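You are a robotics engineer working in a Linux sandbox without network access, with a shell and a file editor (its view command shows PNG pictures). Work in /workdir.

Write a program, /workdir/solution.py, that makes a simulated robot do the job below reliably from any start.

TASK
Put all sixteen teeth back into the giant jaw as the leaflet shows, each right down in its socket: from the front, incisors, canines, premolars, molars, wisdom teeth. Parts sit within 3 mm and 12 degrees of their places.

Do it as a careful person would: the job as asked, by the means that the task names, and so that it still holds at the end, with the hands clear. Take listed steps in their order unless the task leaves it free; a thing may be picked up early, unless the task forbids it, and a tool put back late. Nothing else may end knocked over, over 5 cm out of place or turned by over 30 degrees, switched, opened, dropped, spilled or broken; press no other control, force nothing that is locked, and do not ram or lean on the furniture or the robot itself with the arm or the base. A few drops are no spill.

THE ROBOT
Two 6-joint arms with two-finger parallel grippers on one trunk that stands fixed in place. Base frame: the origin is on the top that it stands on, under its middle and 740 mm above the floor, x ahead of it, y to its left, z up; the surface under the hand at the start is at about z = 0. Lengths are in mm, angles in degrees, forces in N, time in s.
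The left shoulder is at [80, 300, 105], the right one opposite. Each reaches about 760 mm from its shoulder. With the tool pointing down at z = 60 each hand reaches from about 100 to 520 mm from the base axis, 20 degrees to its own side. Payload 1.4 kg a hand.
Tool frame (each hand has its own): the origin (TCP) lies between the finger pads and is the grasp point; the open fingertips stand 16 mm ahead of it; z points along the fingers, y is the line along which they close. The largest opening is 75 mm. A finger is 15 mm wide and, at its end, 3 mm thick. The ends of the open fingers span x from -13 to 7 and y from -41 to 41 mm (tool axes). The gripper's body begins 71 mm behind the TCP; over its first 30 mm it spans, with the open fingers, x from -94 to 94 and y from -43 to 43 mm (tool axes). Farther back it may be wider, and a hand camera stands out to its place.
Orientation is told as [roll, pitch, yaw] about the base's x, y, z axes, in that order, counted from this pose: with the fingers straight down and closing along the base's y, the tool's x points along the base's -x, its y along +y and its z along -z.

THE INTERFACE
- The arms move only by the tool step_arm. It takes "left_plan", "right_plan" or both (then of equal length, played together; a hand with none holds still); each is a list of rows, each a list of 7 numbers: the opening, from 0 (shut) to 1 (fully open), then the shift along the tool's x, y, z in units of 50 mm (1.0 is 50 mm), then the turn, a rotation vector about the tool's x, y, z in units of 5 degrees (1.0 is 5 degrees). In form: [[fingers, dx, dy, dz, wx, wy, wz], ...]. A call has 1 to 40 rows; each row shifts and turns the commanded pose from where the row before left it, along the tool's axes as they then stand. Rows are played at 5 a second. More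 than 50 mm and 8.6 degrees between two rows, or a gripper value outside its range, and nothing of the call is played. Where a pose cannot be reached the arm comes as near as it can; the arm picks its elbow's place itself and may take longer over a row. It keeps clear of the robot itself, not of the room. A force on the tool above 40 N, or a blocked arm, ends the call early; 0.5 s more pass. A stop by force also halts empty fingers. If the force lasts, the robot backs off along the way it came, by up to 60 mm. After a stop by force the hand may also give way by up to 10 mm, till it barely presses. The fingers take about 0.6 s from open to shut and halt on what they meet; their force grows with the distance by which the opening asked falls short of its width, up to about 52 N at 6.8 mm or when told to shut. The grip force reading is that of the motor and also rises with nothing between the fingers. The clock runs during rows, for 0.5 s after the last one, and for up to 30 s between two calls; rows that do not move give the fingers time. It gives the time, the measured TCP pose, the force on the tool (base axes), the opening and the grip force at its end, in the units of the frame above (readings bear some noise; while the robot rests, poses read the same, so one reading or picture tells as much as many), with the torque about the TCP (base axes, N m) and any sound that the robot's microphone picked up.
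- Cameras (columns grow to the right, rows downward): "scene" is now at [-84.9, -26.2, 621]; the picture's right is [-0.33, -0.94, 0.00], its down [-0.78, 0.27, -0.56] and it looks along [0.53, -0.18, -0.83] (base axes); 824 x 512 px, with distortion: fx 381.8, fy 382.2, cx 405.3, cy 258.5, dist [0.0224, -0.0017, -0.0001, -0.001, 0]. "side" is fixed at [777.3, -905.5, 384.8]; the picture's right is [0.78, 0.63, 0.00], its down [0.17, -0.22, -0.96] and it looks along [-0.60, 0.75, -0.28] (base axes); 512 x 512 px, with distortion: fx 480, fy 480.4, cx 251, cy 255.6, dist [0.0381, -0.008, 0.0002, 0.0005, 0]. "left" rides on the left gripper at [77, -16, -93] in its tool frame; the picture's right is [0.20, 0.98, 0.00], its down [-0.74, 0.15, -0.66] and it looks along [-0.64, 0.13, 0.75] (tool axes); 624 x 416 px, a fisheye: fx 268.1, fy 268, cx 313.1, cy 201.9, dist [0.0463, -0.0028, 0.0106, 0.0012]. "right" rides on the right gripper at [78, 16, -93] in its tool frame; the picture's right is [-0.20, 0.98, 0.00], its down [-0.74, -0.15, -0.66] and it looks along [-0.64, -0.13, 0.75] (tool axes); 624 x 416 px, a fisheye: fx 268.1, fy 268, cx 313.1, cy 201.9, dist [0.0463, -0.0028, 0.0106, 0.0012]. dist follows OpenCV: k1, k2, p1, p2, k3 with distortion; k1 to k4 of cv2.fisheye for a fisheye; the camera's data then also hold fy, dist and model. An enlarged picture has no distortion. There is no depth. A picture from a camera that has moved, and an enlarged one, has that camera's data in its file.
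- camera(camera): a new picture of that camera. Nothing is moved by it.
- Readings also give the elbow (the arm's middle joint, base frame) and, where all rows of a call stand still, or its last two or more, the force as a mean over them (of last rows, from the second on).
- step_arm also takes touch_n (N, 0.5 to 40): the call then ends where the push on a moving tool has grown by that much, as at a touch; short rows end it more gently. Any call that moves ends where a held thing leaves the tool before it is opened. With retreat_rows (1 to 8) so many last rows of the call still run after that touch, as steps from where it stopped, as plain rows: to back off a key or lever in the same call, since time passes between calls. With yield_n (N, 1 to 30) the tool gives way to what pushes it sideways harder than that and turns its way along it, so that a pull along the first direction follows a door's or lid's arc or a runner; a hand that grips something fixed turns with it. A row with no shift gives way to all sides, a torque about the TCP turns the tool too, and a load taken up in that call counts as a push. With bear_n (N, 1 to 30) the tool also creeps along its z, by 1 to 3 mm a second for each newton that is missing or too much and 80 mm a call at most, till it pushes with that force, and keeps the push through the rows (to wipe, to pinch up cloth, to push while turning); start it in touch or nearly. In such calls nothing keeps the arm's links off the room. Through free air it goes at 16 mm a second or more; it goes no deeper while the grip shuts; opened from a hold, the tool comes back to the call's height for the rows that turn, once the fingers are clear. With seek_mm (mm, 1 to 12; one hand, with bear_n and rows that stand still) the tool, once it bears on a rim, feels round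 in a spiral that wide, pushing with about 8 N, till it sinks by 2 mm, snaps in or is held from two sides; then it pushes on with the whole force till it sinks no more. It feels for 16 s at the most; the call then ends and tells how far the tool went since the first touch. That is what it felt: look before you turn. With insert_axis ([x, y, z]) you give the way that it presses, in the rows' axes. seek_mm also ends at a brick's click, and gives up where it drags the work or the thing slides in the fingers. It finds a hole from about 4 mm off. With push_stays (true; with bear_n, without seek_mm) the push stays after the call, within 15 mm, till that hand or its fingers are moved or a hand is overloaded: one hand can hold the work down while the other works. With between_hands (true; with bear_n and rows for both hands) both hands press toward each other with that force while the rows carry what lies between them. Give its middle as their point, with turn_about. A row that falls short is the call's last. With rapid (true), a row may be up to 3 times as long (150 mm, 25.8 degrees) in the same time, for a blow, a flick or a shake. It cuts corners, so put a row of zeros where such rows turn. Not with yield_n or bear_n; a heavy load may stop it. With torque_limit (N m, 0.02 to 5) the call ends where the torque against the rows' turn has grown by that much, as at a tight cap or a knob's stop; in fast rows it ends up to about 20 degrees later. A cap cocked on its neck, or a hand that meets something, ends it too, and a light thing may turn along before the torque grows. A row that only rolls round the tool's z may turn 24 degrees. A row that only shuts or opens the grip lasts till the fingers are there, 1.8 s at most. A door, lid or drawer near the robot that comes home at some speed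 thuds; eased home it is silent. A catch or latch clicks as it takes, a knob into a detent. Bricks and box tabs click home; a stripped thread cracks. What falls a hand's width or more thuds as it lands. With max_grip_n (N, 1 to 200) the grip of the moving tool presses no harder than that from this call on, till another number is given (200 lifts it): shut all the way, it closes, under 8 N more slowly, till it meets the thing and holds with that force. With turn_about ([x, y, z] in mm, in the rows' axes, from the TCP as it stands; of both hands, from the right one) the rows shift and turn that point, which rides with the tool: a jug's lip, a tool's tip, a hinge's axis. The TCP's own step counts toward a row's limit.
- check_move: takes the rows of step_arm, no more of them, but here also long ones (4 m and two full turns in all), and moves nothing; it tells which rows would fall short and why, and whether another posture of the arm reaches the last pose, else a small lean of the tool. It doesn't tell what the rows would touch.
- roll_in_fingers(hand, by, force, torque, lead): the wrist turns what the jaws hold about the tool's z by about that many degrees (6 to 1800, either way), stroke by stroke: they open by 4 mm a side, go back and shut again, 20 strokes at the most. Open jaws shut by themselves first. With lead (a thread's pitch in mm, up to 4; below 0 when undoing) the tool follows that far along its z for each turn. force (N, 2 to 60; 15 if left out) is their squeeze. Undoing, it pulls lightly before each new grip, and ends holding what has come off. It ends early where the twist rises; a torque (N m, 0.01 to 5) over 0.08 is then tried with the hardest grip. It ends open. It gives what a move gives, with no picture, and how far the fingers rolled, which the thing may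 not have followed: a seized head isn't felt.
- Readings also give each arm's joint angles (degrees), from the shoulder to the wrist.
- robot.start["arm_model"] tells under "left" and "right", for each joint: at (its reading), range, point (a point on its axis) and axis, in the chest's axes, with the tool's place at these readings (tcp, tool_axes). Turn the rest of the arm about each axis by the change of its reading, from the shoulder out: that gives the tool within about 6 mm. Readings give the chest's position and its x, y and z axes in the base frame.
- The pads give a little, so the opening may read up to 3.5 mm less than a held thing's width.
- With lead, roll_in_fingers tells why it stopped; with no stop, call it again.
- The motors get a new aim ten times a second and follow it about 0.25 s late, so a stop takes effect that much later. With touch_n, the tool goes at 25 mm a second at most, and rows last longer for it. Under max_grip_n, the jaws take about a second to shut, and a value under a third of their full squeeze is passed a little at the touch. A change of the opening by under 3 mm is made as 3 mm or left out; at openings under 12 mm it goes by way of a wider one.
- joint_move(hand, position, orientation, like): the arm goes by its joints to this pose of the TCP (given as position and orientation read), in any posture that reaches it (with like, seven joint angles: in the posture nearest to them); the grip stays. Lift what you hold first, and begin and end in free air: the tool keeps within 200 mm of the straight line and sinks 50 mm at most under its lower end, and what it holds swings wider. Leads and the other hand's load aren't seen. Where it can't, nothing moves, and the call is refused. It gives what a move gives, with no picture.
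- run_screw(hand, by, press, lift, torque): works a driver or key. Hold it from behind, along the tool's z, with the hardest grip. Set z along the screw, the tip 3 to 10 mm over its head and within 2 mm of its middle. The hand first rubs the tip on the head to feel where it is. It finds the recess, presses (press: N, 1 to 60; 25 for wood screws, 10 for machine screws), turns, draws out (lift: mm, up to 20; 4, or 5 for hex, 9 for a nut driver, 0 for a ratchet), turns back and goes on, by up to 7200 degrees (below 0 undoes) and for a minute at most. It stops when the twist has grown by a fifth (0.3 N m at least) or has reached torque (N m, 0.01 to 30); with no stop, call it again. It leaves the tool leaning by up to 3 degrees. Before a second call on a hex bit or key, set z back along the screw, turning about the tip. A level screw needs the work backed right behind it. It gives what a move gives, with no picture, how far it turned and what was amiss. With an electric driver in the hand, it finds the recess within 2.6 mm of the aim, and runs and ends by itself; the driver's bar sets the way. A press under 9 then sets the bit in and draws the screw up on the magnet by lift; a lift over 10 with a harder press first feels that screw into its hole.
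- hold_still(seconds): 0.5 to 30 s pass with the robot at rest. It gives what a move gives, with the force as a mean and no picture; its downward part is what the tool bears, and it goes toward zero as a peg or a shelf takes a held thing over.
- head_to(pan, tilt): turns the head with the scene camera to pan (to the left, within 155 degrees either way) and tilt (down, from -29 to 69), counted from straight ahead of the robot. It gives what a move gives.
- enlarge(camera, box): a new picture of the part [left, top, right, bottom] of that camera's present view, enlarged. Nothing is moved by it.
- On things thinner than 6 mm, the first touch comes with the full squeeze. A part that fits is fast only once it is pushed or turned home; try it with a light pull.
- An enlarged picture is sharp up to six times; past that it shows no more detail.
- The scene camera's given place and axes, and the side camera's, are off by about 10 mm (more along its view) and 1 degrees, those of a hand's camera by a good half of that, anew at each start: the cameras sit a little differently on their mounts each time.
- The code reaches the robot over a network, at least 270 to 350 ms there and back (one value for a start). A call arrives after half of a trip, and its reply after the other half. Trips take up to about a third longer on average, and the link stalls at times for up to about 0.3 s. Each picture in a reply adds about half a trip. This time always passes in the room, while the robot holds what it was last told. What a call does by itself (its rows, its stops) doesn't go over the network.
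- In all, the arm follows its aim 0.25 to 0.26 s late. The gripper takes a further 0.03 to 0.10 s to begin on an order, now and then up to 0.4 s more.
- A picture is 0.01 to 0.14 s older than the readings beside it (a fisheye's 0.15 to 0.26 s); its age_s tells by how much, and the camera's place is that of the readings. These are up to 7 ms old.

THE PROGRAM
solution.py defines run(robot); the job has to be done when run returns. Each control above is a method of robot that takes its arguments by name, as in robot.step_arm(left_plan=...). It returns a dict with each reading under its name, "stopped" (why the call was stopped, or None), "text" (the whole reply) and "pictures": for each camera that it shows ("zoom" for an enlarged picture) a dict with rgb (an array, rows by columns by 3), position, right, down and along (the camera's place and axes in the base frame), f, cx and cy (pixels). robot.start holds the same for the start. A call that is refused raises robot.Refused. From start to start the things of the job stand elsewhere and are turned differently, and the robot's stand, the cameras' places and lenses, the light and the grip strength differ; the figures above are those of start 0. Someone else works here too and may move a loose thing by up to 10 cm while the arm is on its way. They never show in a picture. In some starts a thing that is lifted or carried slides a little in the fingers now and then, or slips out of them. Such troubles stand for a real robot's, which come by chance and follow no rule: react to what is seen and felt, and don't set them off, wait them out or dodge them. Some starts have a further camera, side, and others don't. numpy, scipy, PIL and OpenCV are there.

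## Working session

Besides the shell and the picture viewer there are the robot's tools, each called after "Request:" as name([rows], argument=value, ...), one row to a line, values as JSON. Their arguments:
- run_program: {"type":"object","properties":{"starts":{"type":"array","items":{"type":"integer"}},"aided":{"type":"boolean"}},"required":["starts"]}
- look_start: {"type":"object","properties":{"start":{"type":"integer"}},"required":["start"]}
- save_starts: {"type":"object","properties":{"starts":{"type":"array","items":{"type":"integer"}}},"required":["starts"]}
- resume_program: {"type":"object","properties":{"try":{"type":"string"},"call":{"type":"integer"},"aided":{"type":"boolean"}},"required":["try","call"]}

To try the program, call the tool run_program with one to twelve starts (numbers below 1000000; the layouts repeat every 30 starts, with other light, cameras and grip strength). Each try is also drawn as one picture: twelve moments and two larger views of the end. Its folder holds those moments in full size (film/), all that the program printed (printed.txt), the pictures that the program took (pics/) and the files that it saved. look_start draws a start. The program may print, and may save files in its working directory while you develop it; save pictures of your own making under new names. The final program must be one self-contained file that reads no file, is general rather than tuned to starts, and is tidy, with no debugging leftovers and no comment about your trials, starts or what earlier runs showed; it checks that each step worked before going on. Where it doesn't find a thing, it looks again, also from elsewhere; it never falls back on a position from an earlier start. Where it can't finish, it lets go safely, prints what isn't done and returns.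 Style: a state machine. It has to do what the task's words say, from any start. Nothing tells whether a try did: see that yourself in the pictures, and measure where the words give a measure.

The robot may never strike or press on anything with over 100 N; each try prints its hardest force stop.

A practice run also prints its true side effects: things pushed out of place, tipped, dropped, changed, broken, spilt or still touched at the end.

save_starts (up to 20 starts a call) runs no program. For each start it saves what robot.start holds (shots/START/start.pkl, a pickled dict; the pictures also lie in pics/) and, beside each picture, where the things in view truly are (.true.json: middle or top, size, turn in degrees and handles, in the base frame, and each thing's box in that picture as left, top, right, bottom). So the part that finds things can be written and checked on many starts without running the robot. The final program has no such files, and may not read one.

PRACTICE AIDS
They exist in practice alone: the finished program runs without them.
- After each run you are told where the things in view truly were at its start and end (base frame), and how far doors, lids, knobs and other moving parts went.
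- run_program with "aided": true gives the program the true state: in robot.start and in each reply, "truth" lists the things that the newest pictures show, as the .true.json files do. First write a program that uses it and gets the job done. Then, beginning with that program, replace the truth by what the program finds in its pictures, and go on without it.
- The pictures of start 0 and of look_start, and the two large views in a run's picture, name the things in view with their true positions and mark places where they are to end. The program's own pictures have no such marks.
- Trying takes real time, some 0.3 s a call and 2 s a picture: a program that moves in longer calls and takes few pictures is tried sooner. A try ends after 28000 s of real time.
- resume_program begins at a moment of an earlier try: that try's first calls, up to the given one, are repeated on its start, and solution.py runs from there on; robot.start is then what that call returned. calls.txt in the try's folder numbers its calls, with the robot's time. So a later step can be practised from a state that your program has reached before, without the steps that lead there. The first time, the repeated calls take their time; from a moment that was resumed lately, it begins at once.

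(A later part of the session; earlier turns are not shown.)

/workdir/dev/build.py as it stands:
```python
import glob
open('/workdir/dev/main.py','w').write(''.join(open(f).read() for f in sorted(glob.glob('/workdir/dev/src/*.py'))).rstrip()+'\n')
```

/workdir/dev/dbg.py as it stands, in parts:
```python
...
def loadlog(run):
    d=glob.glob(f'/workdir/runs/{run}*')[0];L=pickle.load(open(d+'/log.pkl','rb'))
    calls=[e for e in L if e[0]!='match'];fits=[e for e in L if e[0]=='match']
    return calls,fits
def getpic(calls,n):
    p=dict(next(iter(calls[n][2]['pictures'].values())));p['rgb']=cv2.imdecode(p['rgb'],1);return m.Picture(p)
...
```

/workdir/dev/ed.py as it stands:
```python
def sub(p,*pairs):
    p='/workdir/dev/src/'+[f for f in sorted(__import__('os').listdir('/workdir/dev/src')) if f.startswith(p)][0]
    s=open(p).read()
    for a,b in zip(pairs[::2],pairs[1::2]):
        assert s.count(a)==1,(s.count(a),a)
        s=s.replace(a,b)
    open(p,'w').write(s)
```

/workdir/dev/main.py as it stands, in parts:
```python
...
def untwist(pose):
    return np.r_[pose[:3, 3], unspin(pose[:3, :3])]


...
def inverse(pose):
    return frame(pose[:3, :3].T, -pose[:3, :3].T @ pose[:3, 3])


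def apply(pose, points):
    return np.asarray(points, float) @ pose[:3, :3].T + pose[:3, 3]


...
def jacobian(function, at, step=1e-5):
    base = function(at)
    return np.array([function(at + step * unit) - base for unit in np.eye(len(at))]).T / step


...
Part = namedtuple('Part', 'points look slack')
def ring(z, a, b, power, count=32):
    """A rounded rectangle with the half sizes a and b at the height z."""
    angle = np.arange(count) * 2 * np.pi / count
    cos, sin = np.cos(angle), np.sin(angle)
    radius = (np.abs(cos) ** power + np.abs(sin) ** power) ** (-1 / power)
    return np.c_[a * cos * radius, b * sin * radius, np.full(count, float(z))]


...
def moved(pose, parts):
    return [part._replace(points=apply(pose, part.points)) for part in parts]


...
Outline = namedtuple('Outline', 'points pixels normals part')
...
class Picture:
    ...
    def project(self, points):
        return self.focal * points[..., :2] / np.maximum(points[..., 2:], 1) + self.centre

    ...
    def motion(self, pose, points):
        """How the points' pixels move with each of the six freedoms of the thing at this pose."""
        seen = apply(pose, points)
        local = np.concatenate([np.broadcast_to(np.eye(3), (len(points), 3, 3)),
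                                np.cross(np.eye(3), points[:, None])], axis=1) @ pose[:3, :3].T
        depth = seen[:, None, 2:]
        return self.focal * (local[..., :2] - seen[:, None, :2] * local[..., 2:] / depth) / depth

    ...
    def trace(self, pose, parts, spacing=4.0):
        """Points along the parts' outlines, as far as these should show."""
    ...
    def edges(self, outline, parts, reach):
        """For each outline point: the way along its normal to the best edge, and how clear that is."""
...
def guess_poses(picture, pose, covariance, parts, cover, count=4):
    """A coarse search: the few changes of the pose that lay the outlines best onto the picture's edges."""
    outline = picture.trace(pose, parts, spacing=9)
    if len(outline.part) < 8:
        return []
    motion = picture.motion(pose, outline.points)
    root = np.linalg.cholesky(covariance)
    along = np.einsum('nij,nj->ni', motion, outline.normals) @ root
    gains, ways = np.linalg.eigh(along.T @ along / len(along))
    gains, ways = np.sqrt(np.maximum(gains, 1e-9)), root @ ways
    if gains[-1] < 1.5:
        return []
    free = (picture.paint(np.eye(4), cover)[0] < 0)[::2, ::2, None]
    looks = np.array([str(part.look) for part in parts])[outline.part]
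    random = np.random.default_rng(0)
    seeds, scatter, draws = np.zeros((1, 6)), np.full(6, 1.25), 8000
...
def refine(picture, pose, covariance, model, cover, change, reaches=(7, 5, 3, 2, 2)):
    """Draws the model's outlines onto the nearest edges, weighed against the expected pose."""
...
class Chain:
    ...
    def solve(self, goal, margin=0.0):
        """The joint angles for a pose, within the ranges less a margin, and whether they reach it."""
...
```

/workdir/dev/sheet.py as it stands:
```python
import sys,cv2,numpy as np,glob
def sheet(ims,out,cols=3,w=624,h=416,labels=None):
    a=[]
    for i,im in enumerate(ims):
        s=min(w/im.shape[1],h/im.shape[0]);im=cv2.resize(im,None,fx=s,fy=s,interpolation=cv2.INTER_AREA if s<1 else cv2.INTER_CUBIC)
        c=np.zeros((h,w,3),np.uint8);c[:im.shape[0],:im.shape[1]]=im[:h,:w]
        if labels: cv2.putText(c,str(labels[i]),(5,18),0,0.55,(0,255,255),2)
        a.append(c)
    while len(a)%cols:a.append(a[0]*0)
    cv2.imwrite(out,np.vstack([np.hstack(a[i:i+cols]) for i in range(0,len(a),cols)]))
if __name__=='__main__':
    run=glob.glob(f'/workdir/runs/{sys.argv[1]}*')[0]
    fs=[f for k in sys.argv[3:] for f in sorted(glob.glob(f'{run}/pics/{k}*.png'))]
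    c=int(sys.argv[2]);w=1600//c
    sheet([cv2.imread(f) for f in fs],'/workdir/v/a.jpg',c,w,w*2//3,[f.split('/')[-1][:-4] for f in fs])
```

View /workdir/v/a.jpg

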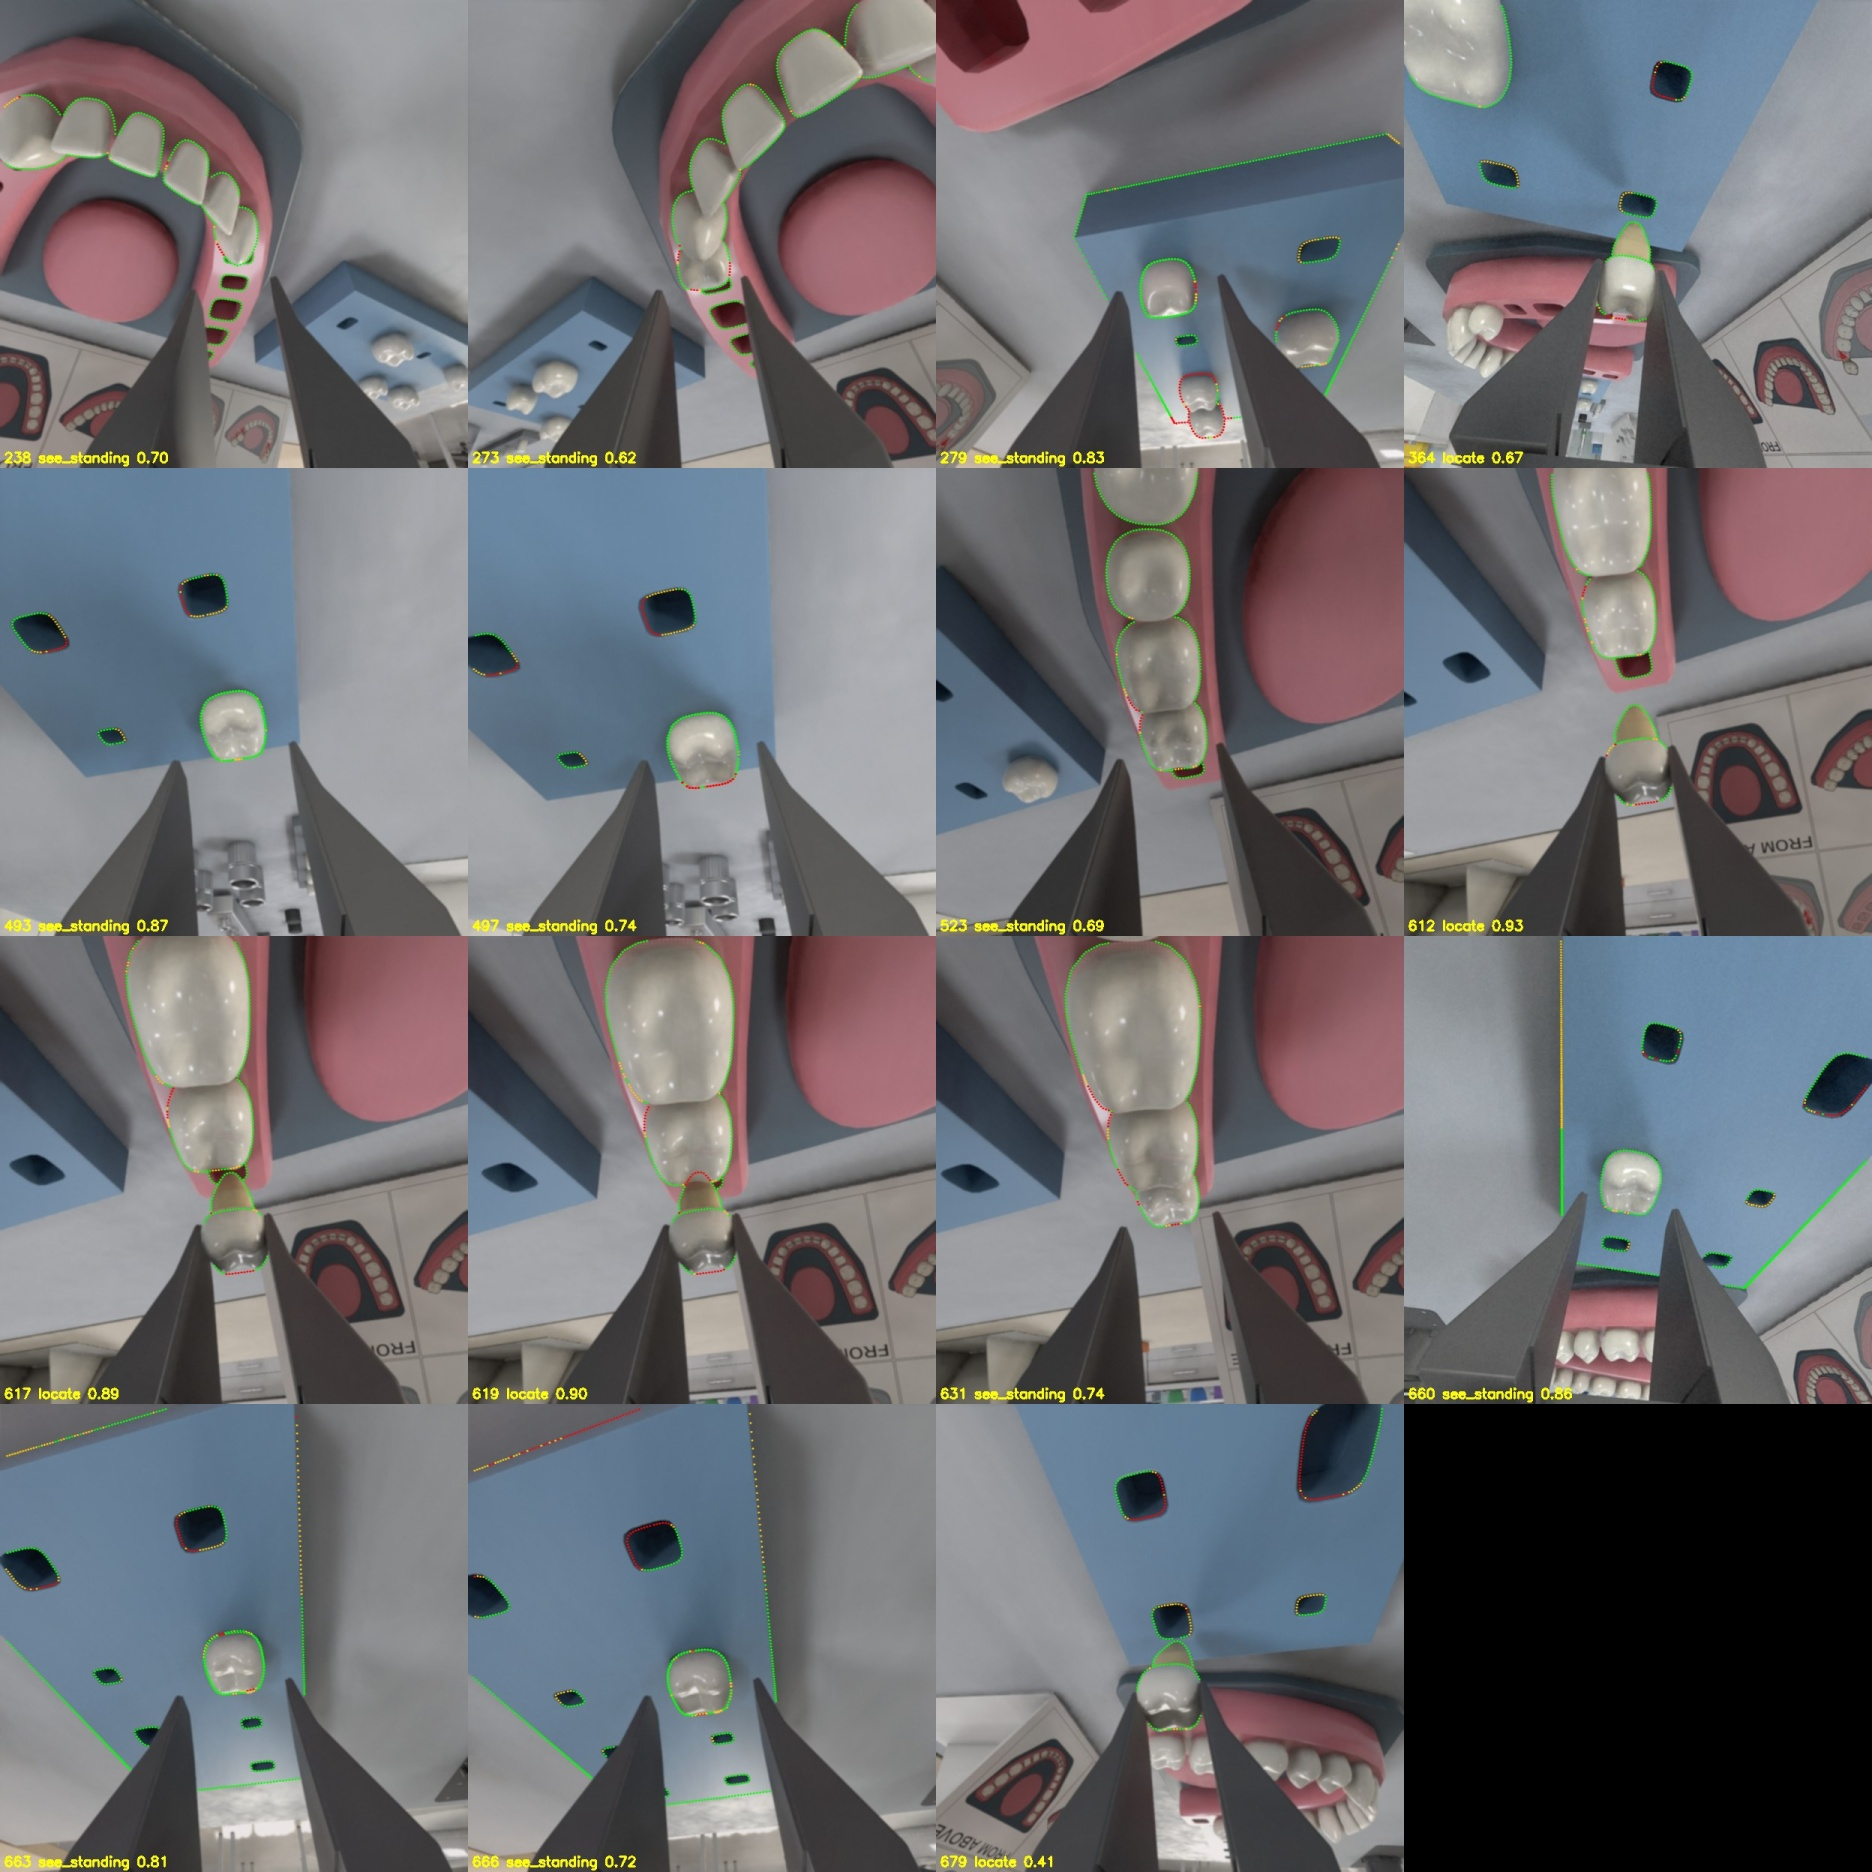

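```bash
cd /workdir/dev; python - <<'EOF'
from ed import sub
sub('c','''            seen = apply(pose, part.points)
            if seen[:, 2].min() > 8:
                pixels = self.project(seen)
                hull = cv2.convexHull(pixels.astype(np.float32), returnPoints=False)[:, 0]
                cv2.fillConvexPoly(labels, np.round(pixels[hull] * 8).astype(np.int32), number, shift=3)
                hulls[number] = hull, pixels[hull]
''','''            points = in_front(apply(pose, part.points))
            if len(points) > 2:
                points = points[cv2.convexHull(self.project(points).astype(np.float32), returnPoints=False)[:, 0]]
                cv2.fillConvexPoly(labels, np.round(self.project(points) * 8).astype(np.int32), number, shift=3)
                hulls[number] = points
''','''        for number, (hull, corners) in hulls.items():
            if parts[number].look:
                sides = np.roll(corners, -1, axis=0) - corners
''','''        for number, corners in hulls.items():
            if parts[number].look:
                following = np.roll(corners, -1, axis=0)
                sides = self.project(following) - self.project(corners)
''','min(ends[-1], 5000)','ends[-1]','''                points = parts[number].points[hull]
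                points = rest * points[side] + (1 - rest) * np.roll(points, -1, axis=0)[side]
''','''                first, second = rest / corners[side, 2:], (1 - rest) / following[side, 2:]
                points = (first * corners[side] + second * following[side]) / (first + second)
''','''        pixels = self.project(apply(pose, points))
        keep = ((''','''        pixels = self.project(points)
        keep = ((''','return Outline(points[keep], pixels[keep]','return Outline(apply(inverse(pose), points[keep]), pixels[keep]',
'''class Picture:''','''def in_front(points, nearest=25.0):
    """The corners of what lies before the camera of a convex piece."""
    ahead = points[:, 2] > nearest
    front, back = points[ahead], points[~ahead]
    if len(front) * len(back) > 64:
        return front
    share = (front[:, None, 2:] - nearest) / (front[:, None, 2:] - back[:, 2:])
    return np.vstack([front, (front[:, None] + share * (back - front[:, None])).reshape(-1, 3)])


class Picture:''')
EOF
python build.py; cat > r1.py <<'EOF'
from dbg import *
import sys
C,F=loadlog(sys.argv[1])
sel=[e for e in F if e[1]['who']=='locate']
def israck(e): return any(p[1]=='rack' for p in e[1]['parts'])
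for name,S in (('rack',[e for e in sel if israck(e)][::3]),('jaw',[e for e in sel if not israck(e)][::4])):
    pics=[getpic(C,e[1]['n']) for e in S]
    def parts(e,v):
        out=[]
        for P,look,sl in e[1]['parts']:
            P=P.astype(float)
            if look=='rack': P=P+np.c_[np.sign(P[:,0])*v[0],np.sign(P[:,1])*v[1],np.where(P[:,2]<-1,v[2],v[3])]
            if look=='hole':
                c=P.mean(0);ex=P[0]-c;ey=P[8]-c;a,b=np.linalg.norm(ex),np.linalg.norm(ey)
                r=m.ring(0,a+v[4],b+v[5],4+v[6]);P=c+r[:,:1]*ex/a+r[:,1:2]*ey/b+[0,0,v[3]]
            out.append(m.Part(P,look,sl))
        return out
    v=np.zeros(7);poses=[e[2]['pose'] for e in S]
    for it in range(5):
        H=np.eye(7)*1;g=-v*1;sup=[]
        for k,(e,pic) in enumerate(zip(S,pics)):
            cover=[m.Part(p.astype(float),None,0) for p in e[1]['cover']];ps=parts(e,v)
            r=m.refine(pic,e[1]['pose'],e[1]['cov'],lambda _:ps,cover,m.untwist(m.inverse(e[1]['pose'])@poses[k]),(4,3));poses[k]=pose=r.pose;sup.append(r.support)
            o=pic.trace(pose,ps+m.moved(m.inverse(pose),cover));off,cl=pic.edges(o,ps,5)
            def dist(vv):
                q=parts(e,vv);out=np.zeros(len(off))
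                for j in set(o.part):
                    if q[j].look=='crown':continue
                    hull=cv2.convexHull(pic.project(m.in_front(m.apply(pose,q[j].points))).astype(np.float32));mine=o.part==j
                    out[mine]=[cv2.pointPolygonTest(hull,(float(a),float(b)),True) for a,b in o.pixels[mine]]
                return out
            Jv=m.jacobian(dist,v,.05);Jp=np.einsum('nij,nj->ni',pic.motion(pose,o.points),o.normals)
            w=cl/(1+(off/1.5)**2)/4
            A=np.linalg.inv(e[1]['cov'])+Jp.T@(Jp*w[:,None]);b=Jp.T@(w*off);B=Jv.T@(Jp*w[:,None])
            H+=Jv.T@(Jv*w[:,None])-B@np.linalg.solve(A,B.T);g+=Jv.T@(w*off)-B@np.linalg.solve(A,b)
        v=v+np.linalg.solve(H,g);print(name,len(S),v,np.mean(sup),np.min(sup))
EOF
python r1.py 010
```

```text
rack 20 [-0.15 -0.05 -0.81 -0.31  0.38  0.43  0.16] 0.8097496728304865 0.5948892869482374
rack 20 [-0.14 -0.05 -1.02 -0.37  0.45  0.49  0.25] 0.9274453965895966 0.8049615715105336
rack 20 [-0.13 -0.05 -1.07 -0.38  0.45  0.49  0.26] 0.9334224113845007 0.8034010300944975
rack 20 [-0.13 -0.05 -1.08 -0.39  0.45  0.49  0.26] 0.9334185540832699 0.8031926311399363
rack 20 [-0.13 -0.05 -1.08 -0.39  0.45  0.49  0.26] 0.933391865317496 0.802431144944261
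jaw 13 [ 0.    0.    0.   -0.01 -0.04 -0.03  0.16] 0.9553244564099475 0.8421499333174629
jaw 13 [ 0.    0.    0.   -0.01 -0.04 -0.03  0.17] 0.9558868695922146 0.8421322379026791
jaw 13 [ 0.    0.    0.   -0.01 -0.04 -0.03  0.17] 0.9558876672164036 0.8421378085324207
jaw 13 [ 0.    0.    0.   -0.01 -0.04 -0.03  0.17] 0.955919394112329 0.842112681284197
jaw 13 [ 0.    0.    0.   -0.01 -0.04 -0.03  0.17] 0.9559593287904294 0.8421158031533493
```

```bash
cd /workdir/dev; python - <<'EOF'
import cv2,glob
from sheet import sheet
ims=[]
for s in (2,3,11,15):
    f=glob.glob(f'../shots/{s}/pics/*side.png')
    im=cv2.imread(glob.glob(f'../shots/{s}/pics/*scene.png')[0]);ims.append(im[20:340,150:560])
    if f: ims.append(cv2.imread(f[0]))
sheet(ims,'../v/b.jpg',3,640,512)
EOF
```

```text
(no output)
```

View /workdir/v/b.jpg

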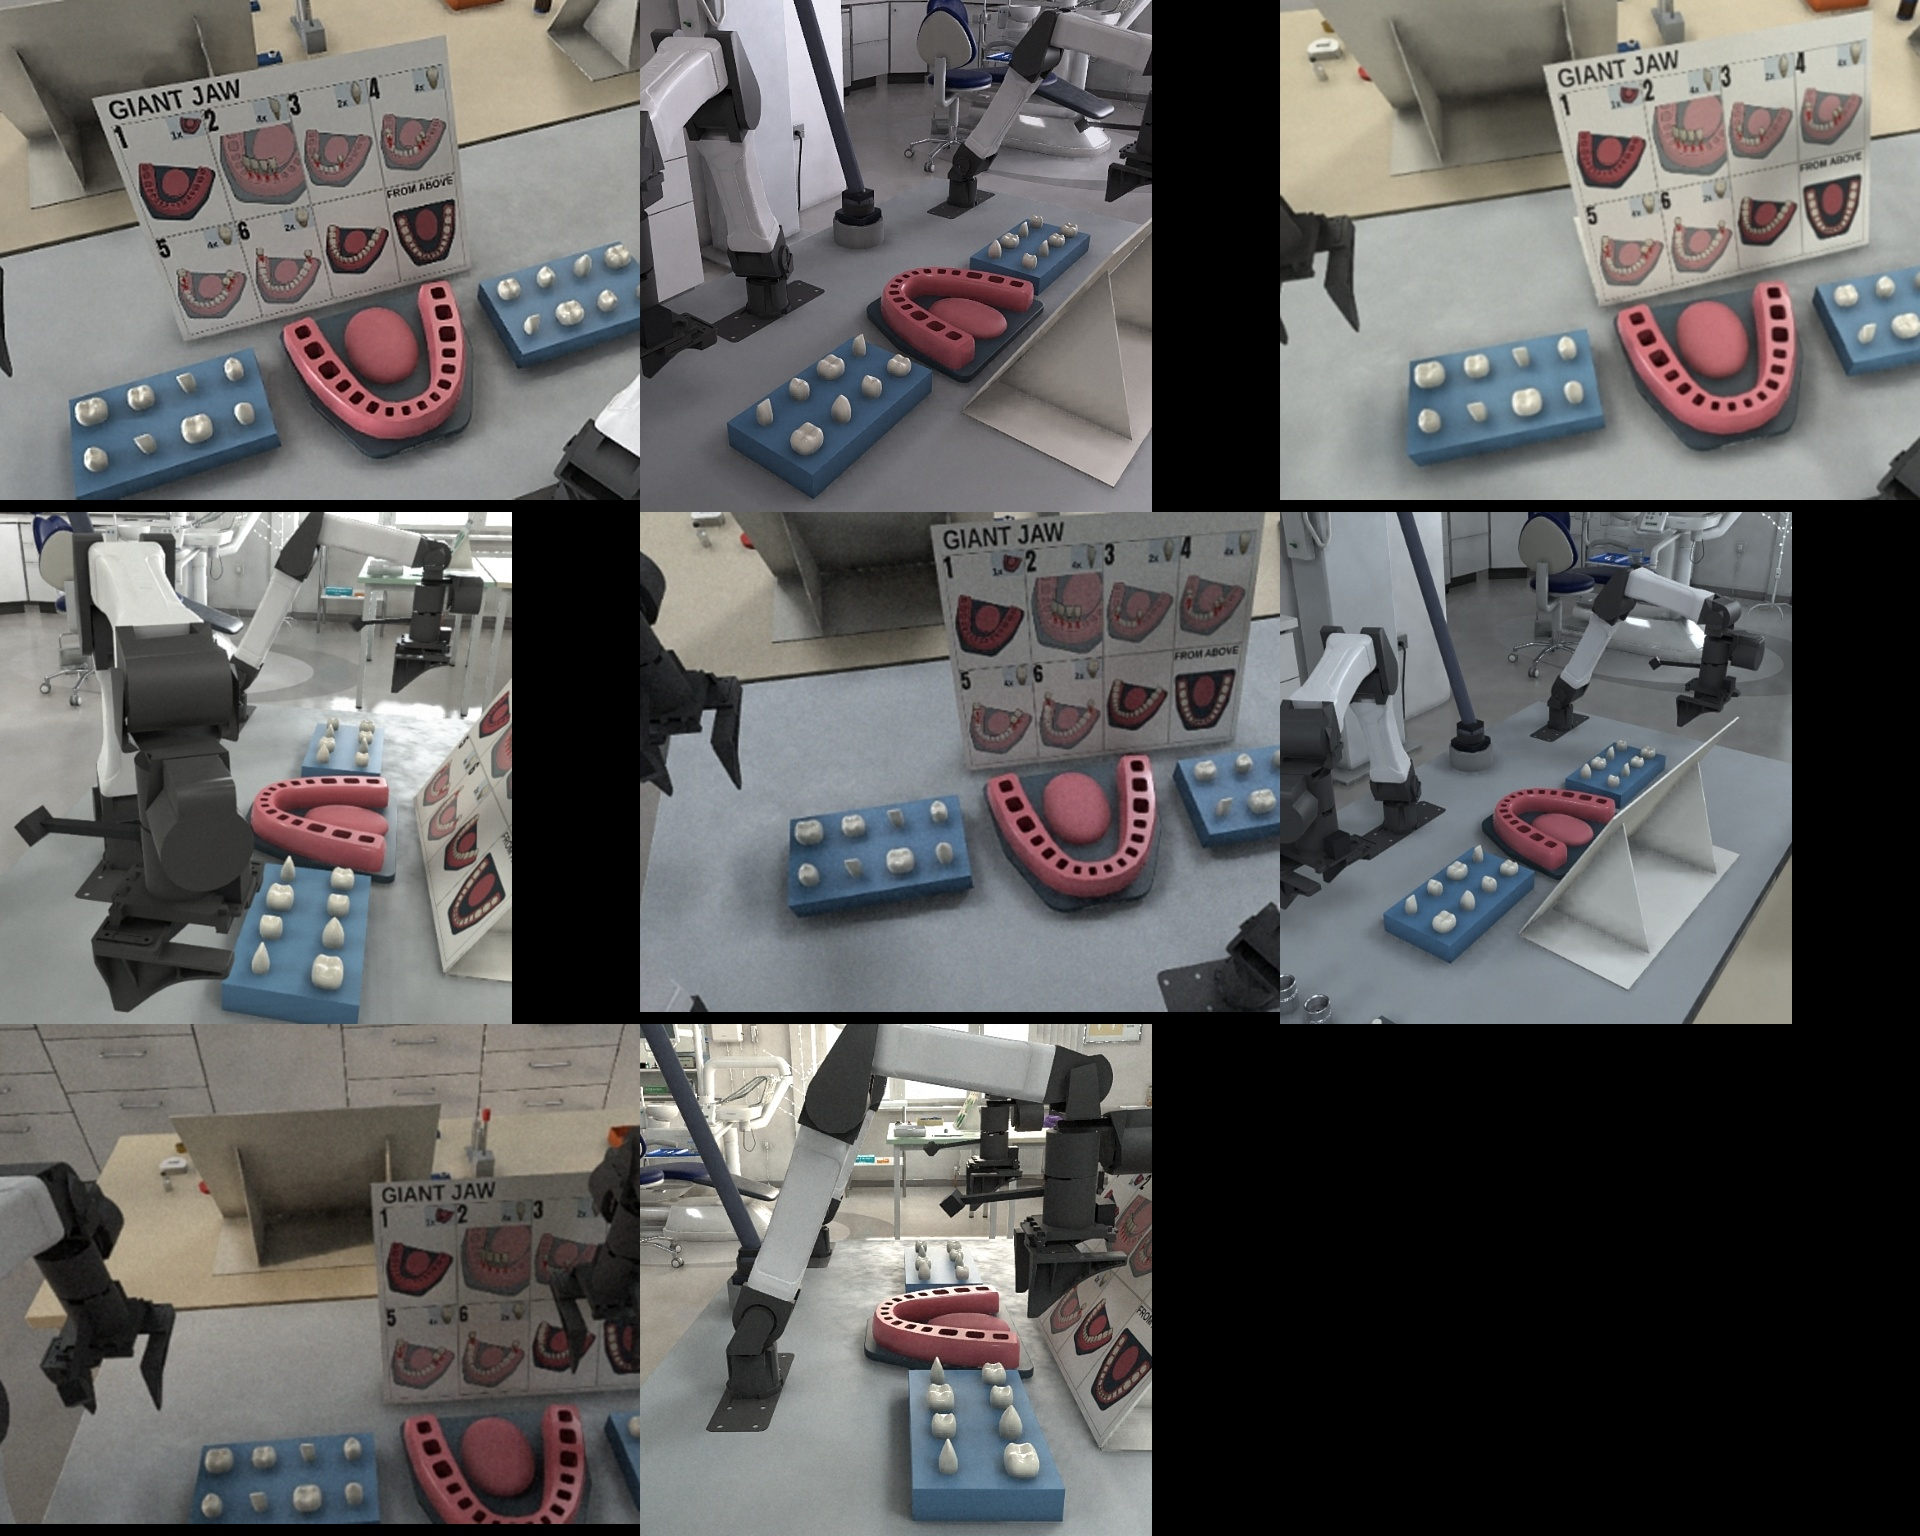

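```bash
cd /workdir/dev; ls -la . src; wc -l src/*.py; cat src/a_geometry.py src/b_shapes.py
```

```text
.:
total 3848
drwxr-xr-x 4 agent agent    4096 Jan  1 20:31 .
drwxr-xr-x 8 agent agent    4096 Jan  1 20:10 ..
-rw-r--r-- 1 agent agent    4085 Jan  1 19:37 X1.pkl
-rw-r--r-- 1 agent agent    4186 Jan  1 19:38 X2.pkl
-rw-r--r-- 1 agent agent    2399 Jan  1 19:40 X3.pkl
drwxr-xr-x 2 agent agent    4096 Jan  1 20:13 __pycache__
-rw-r--r-- 1 agent agent    3702 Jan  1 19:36 ba.py
-rw-r--r-- 1 agent agent    5447 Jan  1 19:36 ba1.py
-rw-r--r-- 1 agent agent    6072 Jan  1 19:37 ba2.py
-rw-r--r-- 1 agent agent    3077 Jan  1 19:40 ba3.py
-rw-r--r-- 1 agent agent     142 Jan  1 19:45 build.py
-rw-r--r-- 1 agent agent 3717196 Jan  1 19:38 cams.pkl
-rw-r--r-- 1 agent agent    1639 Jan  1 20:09 dbg.py
-rw-r--r-- 1 agent agent     292 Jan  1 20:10 ed.py
-rw-r--r-- 1 agent agent   20904 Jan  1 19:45 f1.pkl
-rw-r--r-- 1 agent agent     810 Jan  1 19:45 f1.py
-rw-r--r-- 1 agent agent    2662 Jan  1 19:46 f2.py
-rw-r--r-- 1 agent agent     741 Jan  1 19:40 fing.py
-rw-r--r-- 1 agent agent    3699 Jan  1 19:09 geo.py
-rw-r--r-- 1 agent agent    1118 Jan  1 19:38 kin1.py
-rw-r--r-- 1 agent agent     446 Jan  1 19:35 lg.py
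-rw-r--r-- 1 agent agent    1418 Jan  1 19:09 m1.py
-rw-r--r-- 1 agent agent     938 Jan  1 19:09 m2.py
-rw-r--r-- 1 agent agent     760 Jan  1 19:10 m3.py
-rw-r--r-- 1 agent agent   54277 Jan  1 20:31 main.py
-rw-r--r-- 1 agent agent     364 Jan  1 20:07 ov.py
-rw-r--r-- 1 agent agent    2143 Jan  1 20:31 r1.py
-rwxr-xr-x 1 agent agent     217 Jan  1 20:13 rep.sh
-rw-r--r-- 1 agent agent    1895 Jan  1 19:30 rig.py
-rw-r--r-- 1 agent agent     493 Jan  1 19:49 s1.py
-rw-r--r-- 1 agent agent     857 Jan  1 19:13 sheet.py
drwxr-xr-x 2 agent agent    4096 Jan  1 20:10 src
-rw-r--r-- 1 agent agent    5010 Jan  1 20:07 wrap.py

src:
total 72
drwxr-xr-x 2 agent agent  4096 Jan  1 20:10 .
drwxr-xr-x 4 agent agent  4096 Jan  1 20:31 ..
-rw-r--r-- 1 agent agent  2495 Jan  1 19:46 a_geometry.py
-rw-r--r-- 1 agent agent  4372 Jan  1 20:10 b_shapes.py
-rw-r--r-- 1 agent agent 11937 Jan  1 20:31 c_vision.py
-rw-r--r-- 1 agent agent  3981 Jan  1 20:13 d_things.py
-rw-r--r-- 1 agent agent 11104 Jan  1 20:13 e_arm.py
-rw-r--r-- 1 agent agent  4059 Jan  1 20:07 f_survey.py
-rw-r--r-- 1 agent agent  3307 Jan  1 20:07 g_plan.py
-rw-r--r-- 1 agent agent 13022 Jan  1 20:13 h_job.py
   89 src/a_geometry.py
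   87 src/b_shapes.py
  213 src/c_vision.py
  103 src/d_things.py
  229 src/e_arm.py
   86 src/f_survey.py
   85 src/g_plan.py
  276 src/h_job.py
 1168 total
"""Puts the sixteen teeth from their racks back into the giant jaw, in the leaflet's order.

The head camera finds the jaw, the racks and the kind of each tooth. The hand cameras then match
the outlines of known shapes to the picture, which tells where a hand truly is, how a tooth lies in
the fingers and whether it sits right down. Lengths are in mm; poses are 4 x 4 matrices.
"""
import itertools
from collections import namedtuple

import cv2
import numpy as np
from scipy.optimize import linear_sum_assignment
from scipy.spatial.transform import Rotation

# ---------------------------------------------------------------------------------------- geometry

DEG = np.pi / 180
UP = np.array([0.0, 0.0, 1.0])


def frame(rotation, position):
    pose = np.eye(4)
    pose[:3, :3], pose[:3, 3] = rotation, position
    return pose


def spin(vector):
    return cv2.Rodrigues(np.asarray(vector, float))[0]


def unspin(rotation):
    return Rotation.from_matrix(rotation).as_rotvec()


def twist(vector):
    """The pose made of a shift (mm) and a rotation vector (rad)."""
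    return frame(spin(vector[3:]), vector[:3])


def untwist(pose):
    return np.r_[pose[:3, 3], unspin(pose[:3, :3])]


def placed(x=0.0, y=0.0, z=0.0, yaw=0.0, pitch=0.0):
    return frame(spin([0, 0, yaw * DEG]) @ spin([0, pitch * DEG, 0]), [x, y, z])


def inverse(pose):
    return frame(pose[:3, :3].T, -pose[:3, :3].T @ pose[:3, 3])


def apply(pose, points):
    return np.asarray(points, float) @ pose[:3, :3].T + pose[:3, 3]


def raised(pose, height):
    return placed(z=height) @ pose


def heading(pose):
    """The turn about the vertical, in degrees, judged by the pose's y axis."""
    return np.arctan2(-pose[0, 1], pose[1, 1]) / DEG


def tilt(pose):
    return np.arccos(np.clip(pose[2, 2], -1, 1)) / DEG


def spread(shift, turn):
    """A pose's covariance from its standard deviations in mm and degrees."""
    return np.diag(np.r_[np.ones(3) * shift, np.ones(3) * turn * DEG] ** 2)


def carried(covariance, pose):
    """The covariance of a frame that stands at this pose in an uncertain frame."""
    back = inverse(pose)
    turn, lever = back[:3, :3], np.cross(np.eye(3), back[:3, 3])
    change = np.block([[turn, lever @ turn], [np.zeros((3, 3)), turn]])
    return change @ covariance @ change.T


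def jacobian(function, at, step=1e-5):
    base = function(at)
    return np.array([function(at + step * unit) - base for unit in np.eye(len(at))]).T / step


DOWNWARD = placed(pitch=180)


# ------------------------------------------------------------------------------------------ shapes

# A convex piece of a thing: its corner points, how its edge shows in a picture (None: it only
# hides what lies behind it) and how far, in mm, it may be from where the model has it.
Part = namedtuple('Part', 'points look slack')


def ring(z, a, b, power, count=32):
    """A rounded rectangle with the half sizes a and b at the height z."""
    angle = np.arange(count) * 2 * np.pi / count
    cos, sin = np.cos(angle), np.sin(angle)
    radius = (np.abs(cos) ** power + np.abs(sin) ** power) ** (-1 / power)
    return np.c_[a * cos * radius, b * sin * radius, np.full(count, float(z))]


def box(xs, ys, zs):
    return np.array(list(itertools.product(xs, ys, zs)), float)


ROOT = 26.0
CROWN_LEVELS = np.array([0, .1, .25, .42, .6, .75, .9, 1])
ROOT_LEVELS = np.array([0, -9, -16, -22, -25, -ROOT])


class Kind:
    """A kind of tooth. Its origin is the foot of the crown; x runs along the arch, z up."""

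    def __init__(self, name, height, crown_x, crown_y, crown_power, root_x, root_y, root_power, hole):
        self.name, self.height, self.hole = name, height, hole
        self.size = 2 * np.array([max(crown_x), max(crown_y)])
        self.waist = height * CROWN_LEVELS[np.argmax(crown_y)]
        powers = np.interp(CROWN_LEVELS, [0, .6, 1], crown_power)
        self.rings = [ring(*row) for row in zip(height * CROWN_LEVELS, crown_x, crown_y, powers)]
        self.crown = np.vstack(self.rings)
        powers = np.interp(ROOT_LEVELS, [-ROOT, -9], root_power)
        self.root = np.vstack([ring(*row) for row in zip(ROOT_LEVELS, root_x, root_y, powers)])
        self.rim = ring(0, *hole, 4)


INCISOR = Kind('incisor', 28, [7.2, 7.5, 7.8, 8.1, 8.3, 8.55, 8.4, 6.6], [7.9, 8.5, 8.55, 7.65, 5.5, 4.1, 2.2, .3],
               [2.95, 3.1, 2.8], [4.6, 4.6, 3.7, 2.5, 1.8, 1], [5.55, 5.65, 4.55, 3.1, 2.1, 1.15], [2.3, 4.2],
               (5.1, 6.1))
CANINE = Kind('canine', 33, [8.55, 9.25, 9.8, 10.15, 9.6, 7.8, 3.15, .4], [10.1, 10.95, 11.1, 10.2, 7.9, 5.35, 2.15, .5],
              [2.5, 2.5, 1.9], [5.55, 5.6, 4.45, 3, 2.1, 1.05], [7.65, 7.65, 6.15, 4.25, 2.85, 1.7], [2.3, 4.2],
              (6.3, 8.1))
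PREMOLAR = Kind('premolar', 24, [9.1, 9.85, 10.4, 10.55, 10.25, 8.2, 3.55, .3],
                [10.55, 11.35, 11.9, 12.05, 11.7, 11, 9.55, 5.9], [2.5, 2.45, 2.6],
                [6.55, 6.5, 5.2, 3.6, 2.55, 1.75], [8.2, 8.2, 6.6, 4.55, 3.3, 1.9], [2.3, 4.2], (7, 8.7))
MOLAR = Kind('molar', 22, [14.4, 15.55, 16.25, 16.45, 16.05, 14.15, 10.85, 6.3],
             [13.2, 14.25, 14.85, 15, 14.35, 12.7, 10.2, 6.65], [2.95, 3.15, 7.4],
             [12.1, 11.85, 10.65, 9.1, 8.1, 7.5], [10.1, 10.25, 8.6, 6, 4.25, 2.55], [4.7, 4.7], (12.45, 10.8))
WISDOM = Kind('wisdom tooth', 20, [12.2, 13.15, 13.75, 14, 13.5, 12, 8.95, 5.4],
              [11.85, 12.8, 13.35, 13.5, 13, 11.35, 9.05, 6.3], [2.95, 3.05, 8.7],
              [9.85, 9.75, 7.65, 5.1, 3.6, 2.3], [8.8, 8.85, 7.1, 4.9, 3.25, 1.65], [2.3, 4.2], (10.25, 9.25))
KINDS = (INCISOR, CANINE, PREMOLAR, MOLAR, WISDOM)

# One half of the arch from the front: kind, place and turn of each socket. The jaw's origin is in
# the middle of the arch at the height of the gum, with x towards the throat.
ARCH = ((INCISOR, -77.8, 9.8, 7), (INCISOR, -72.5, 28.7, 24), (CANINE, -60.2, 45.5, 47),
        (PREMOLAR, -41.3, 58.9, 62), (PREMOLAR, -19.8, 68.9, 68), (MOLAR, 8.35, 78.6, 73),
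        (MOLAR, 43.0, 87.5, 78), (WISDOM, 75.7, 93.4, 82))
GUM_HEIGHT = 47.0

# A rack's origin is in the middle of its top, with y along its long side.
RACK_HEIGHT = 33.0
RACK_HALF = (66.0, 112.0)
RACK_HOLES = tuple(itertools.product((-33, 33), (-84, -28, 28, 84)))

# Sections of a finger in the tool's frame: z, the span in x, and the span in y from the pad outwards.
FINGER = ((16, -4.1, 6.6, 0.3, 2.95), (-11.3, -29.5, 6.7, 1.07, 7.9), (-62, -95, 6.7, 8, 29.2))
FULL_OPENING = 75.0


def finger_pieces(opening, side):
    sections = [box((x0, x1), (side * (opening / 2 + y0), side * (opening / 2 + y1)), [z])
                for z, x0, x1, y0, y1 in FINGER]
    return [np.vstack(pair) for pair in zip(sections, sections[1:])]


def moved(pose, parts):
    return [part._replace(points=apply(pose, part.points)) for part in parts]


def covers(parts):
    return [part._replace(look=None) for part in parts]
```

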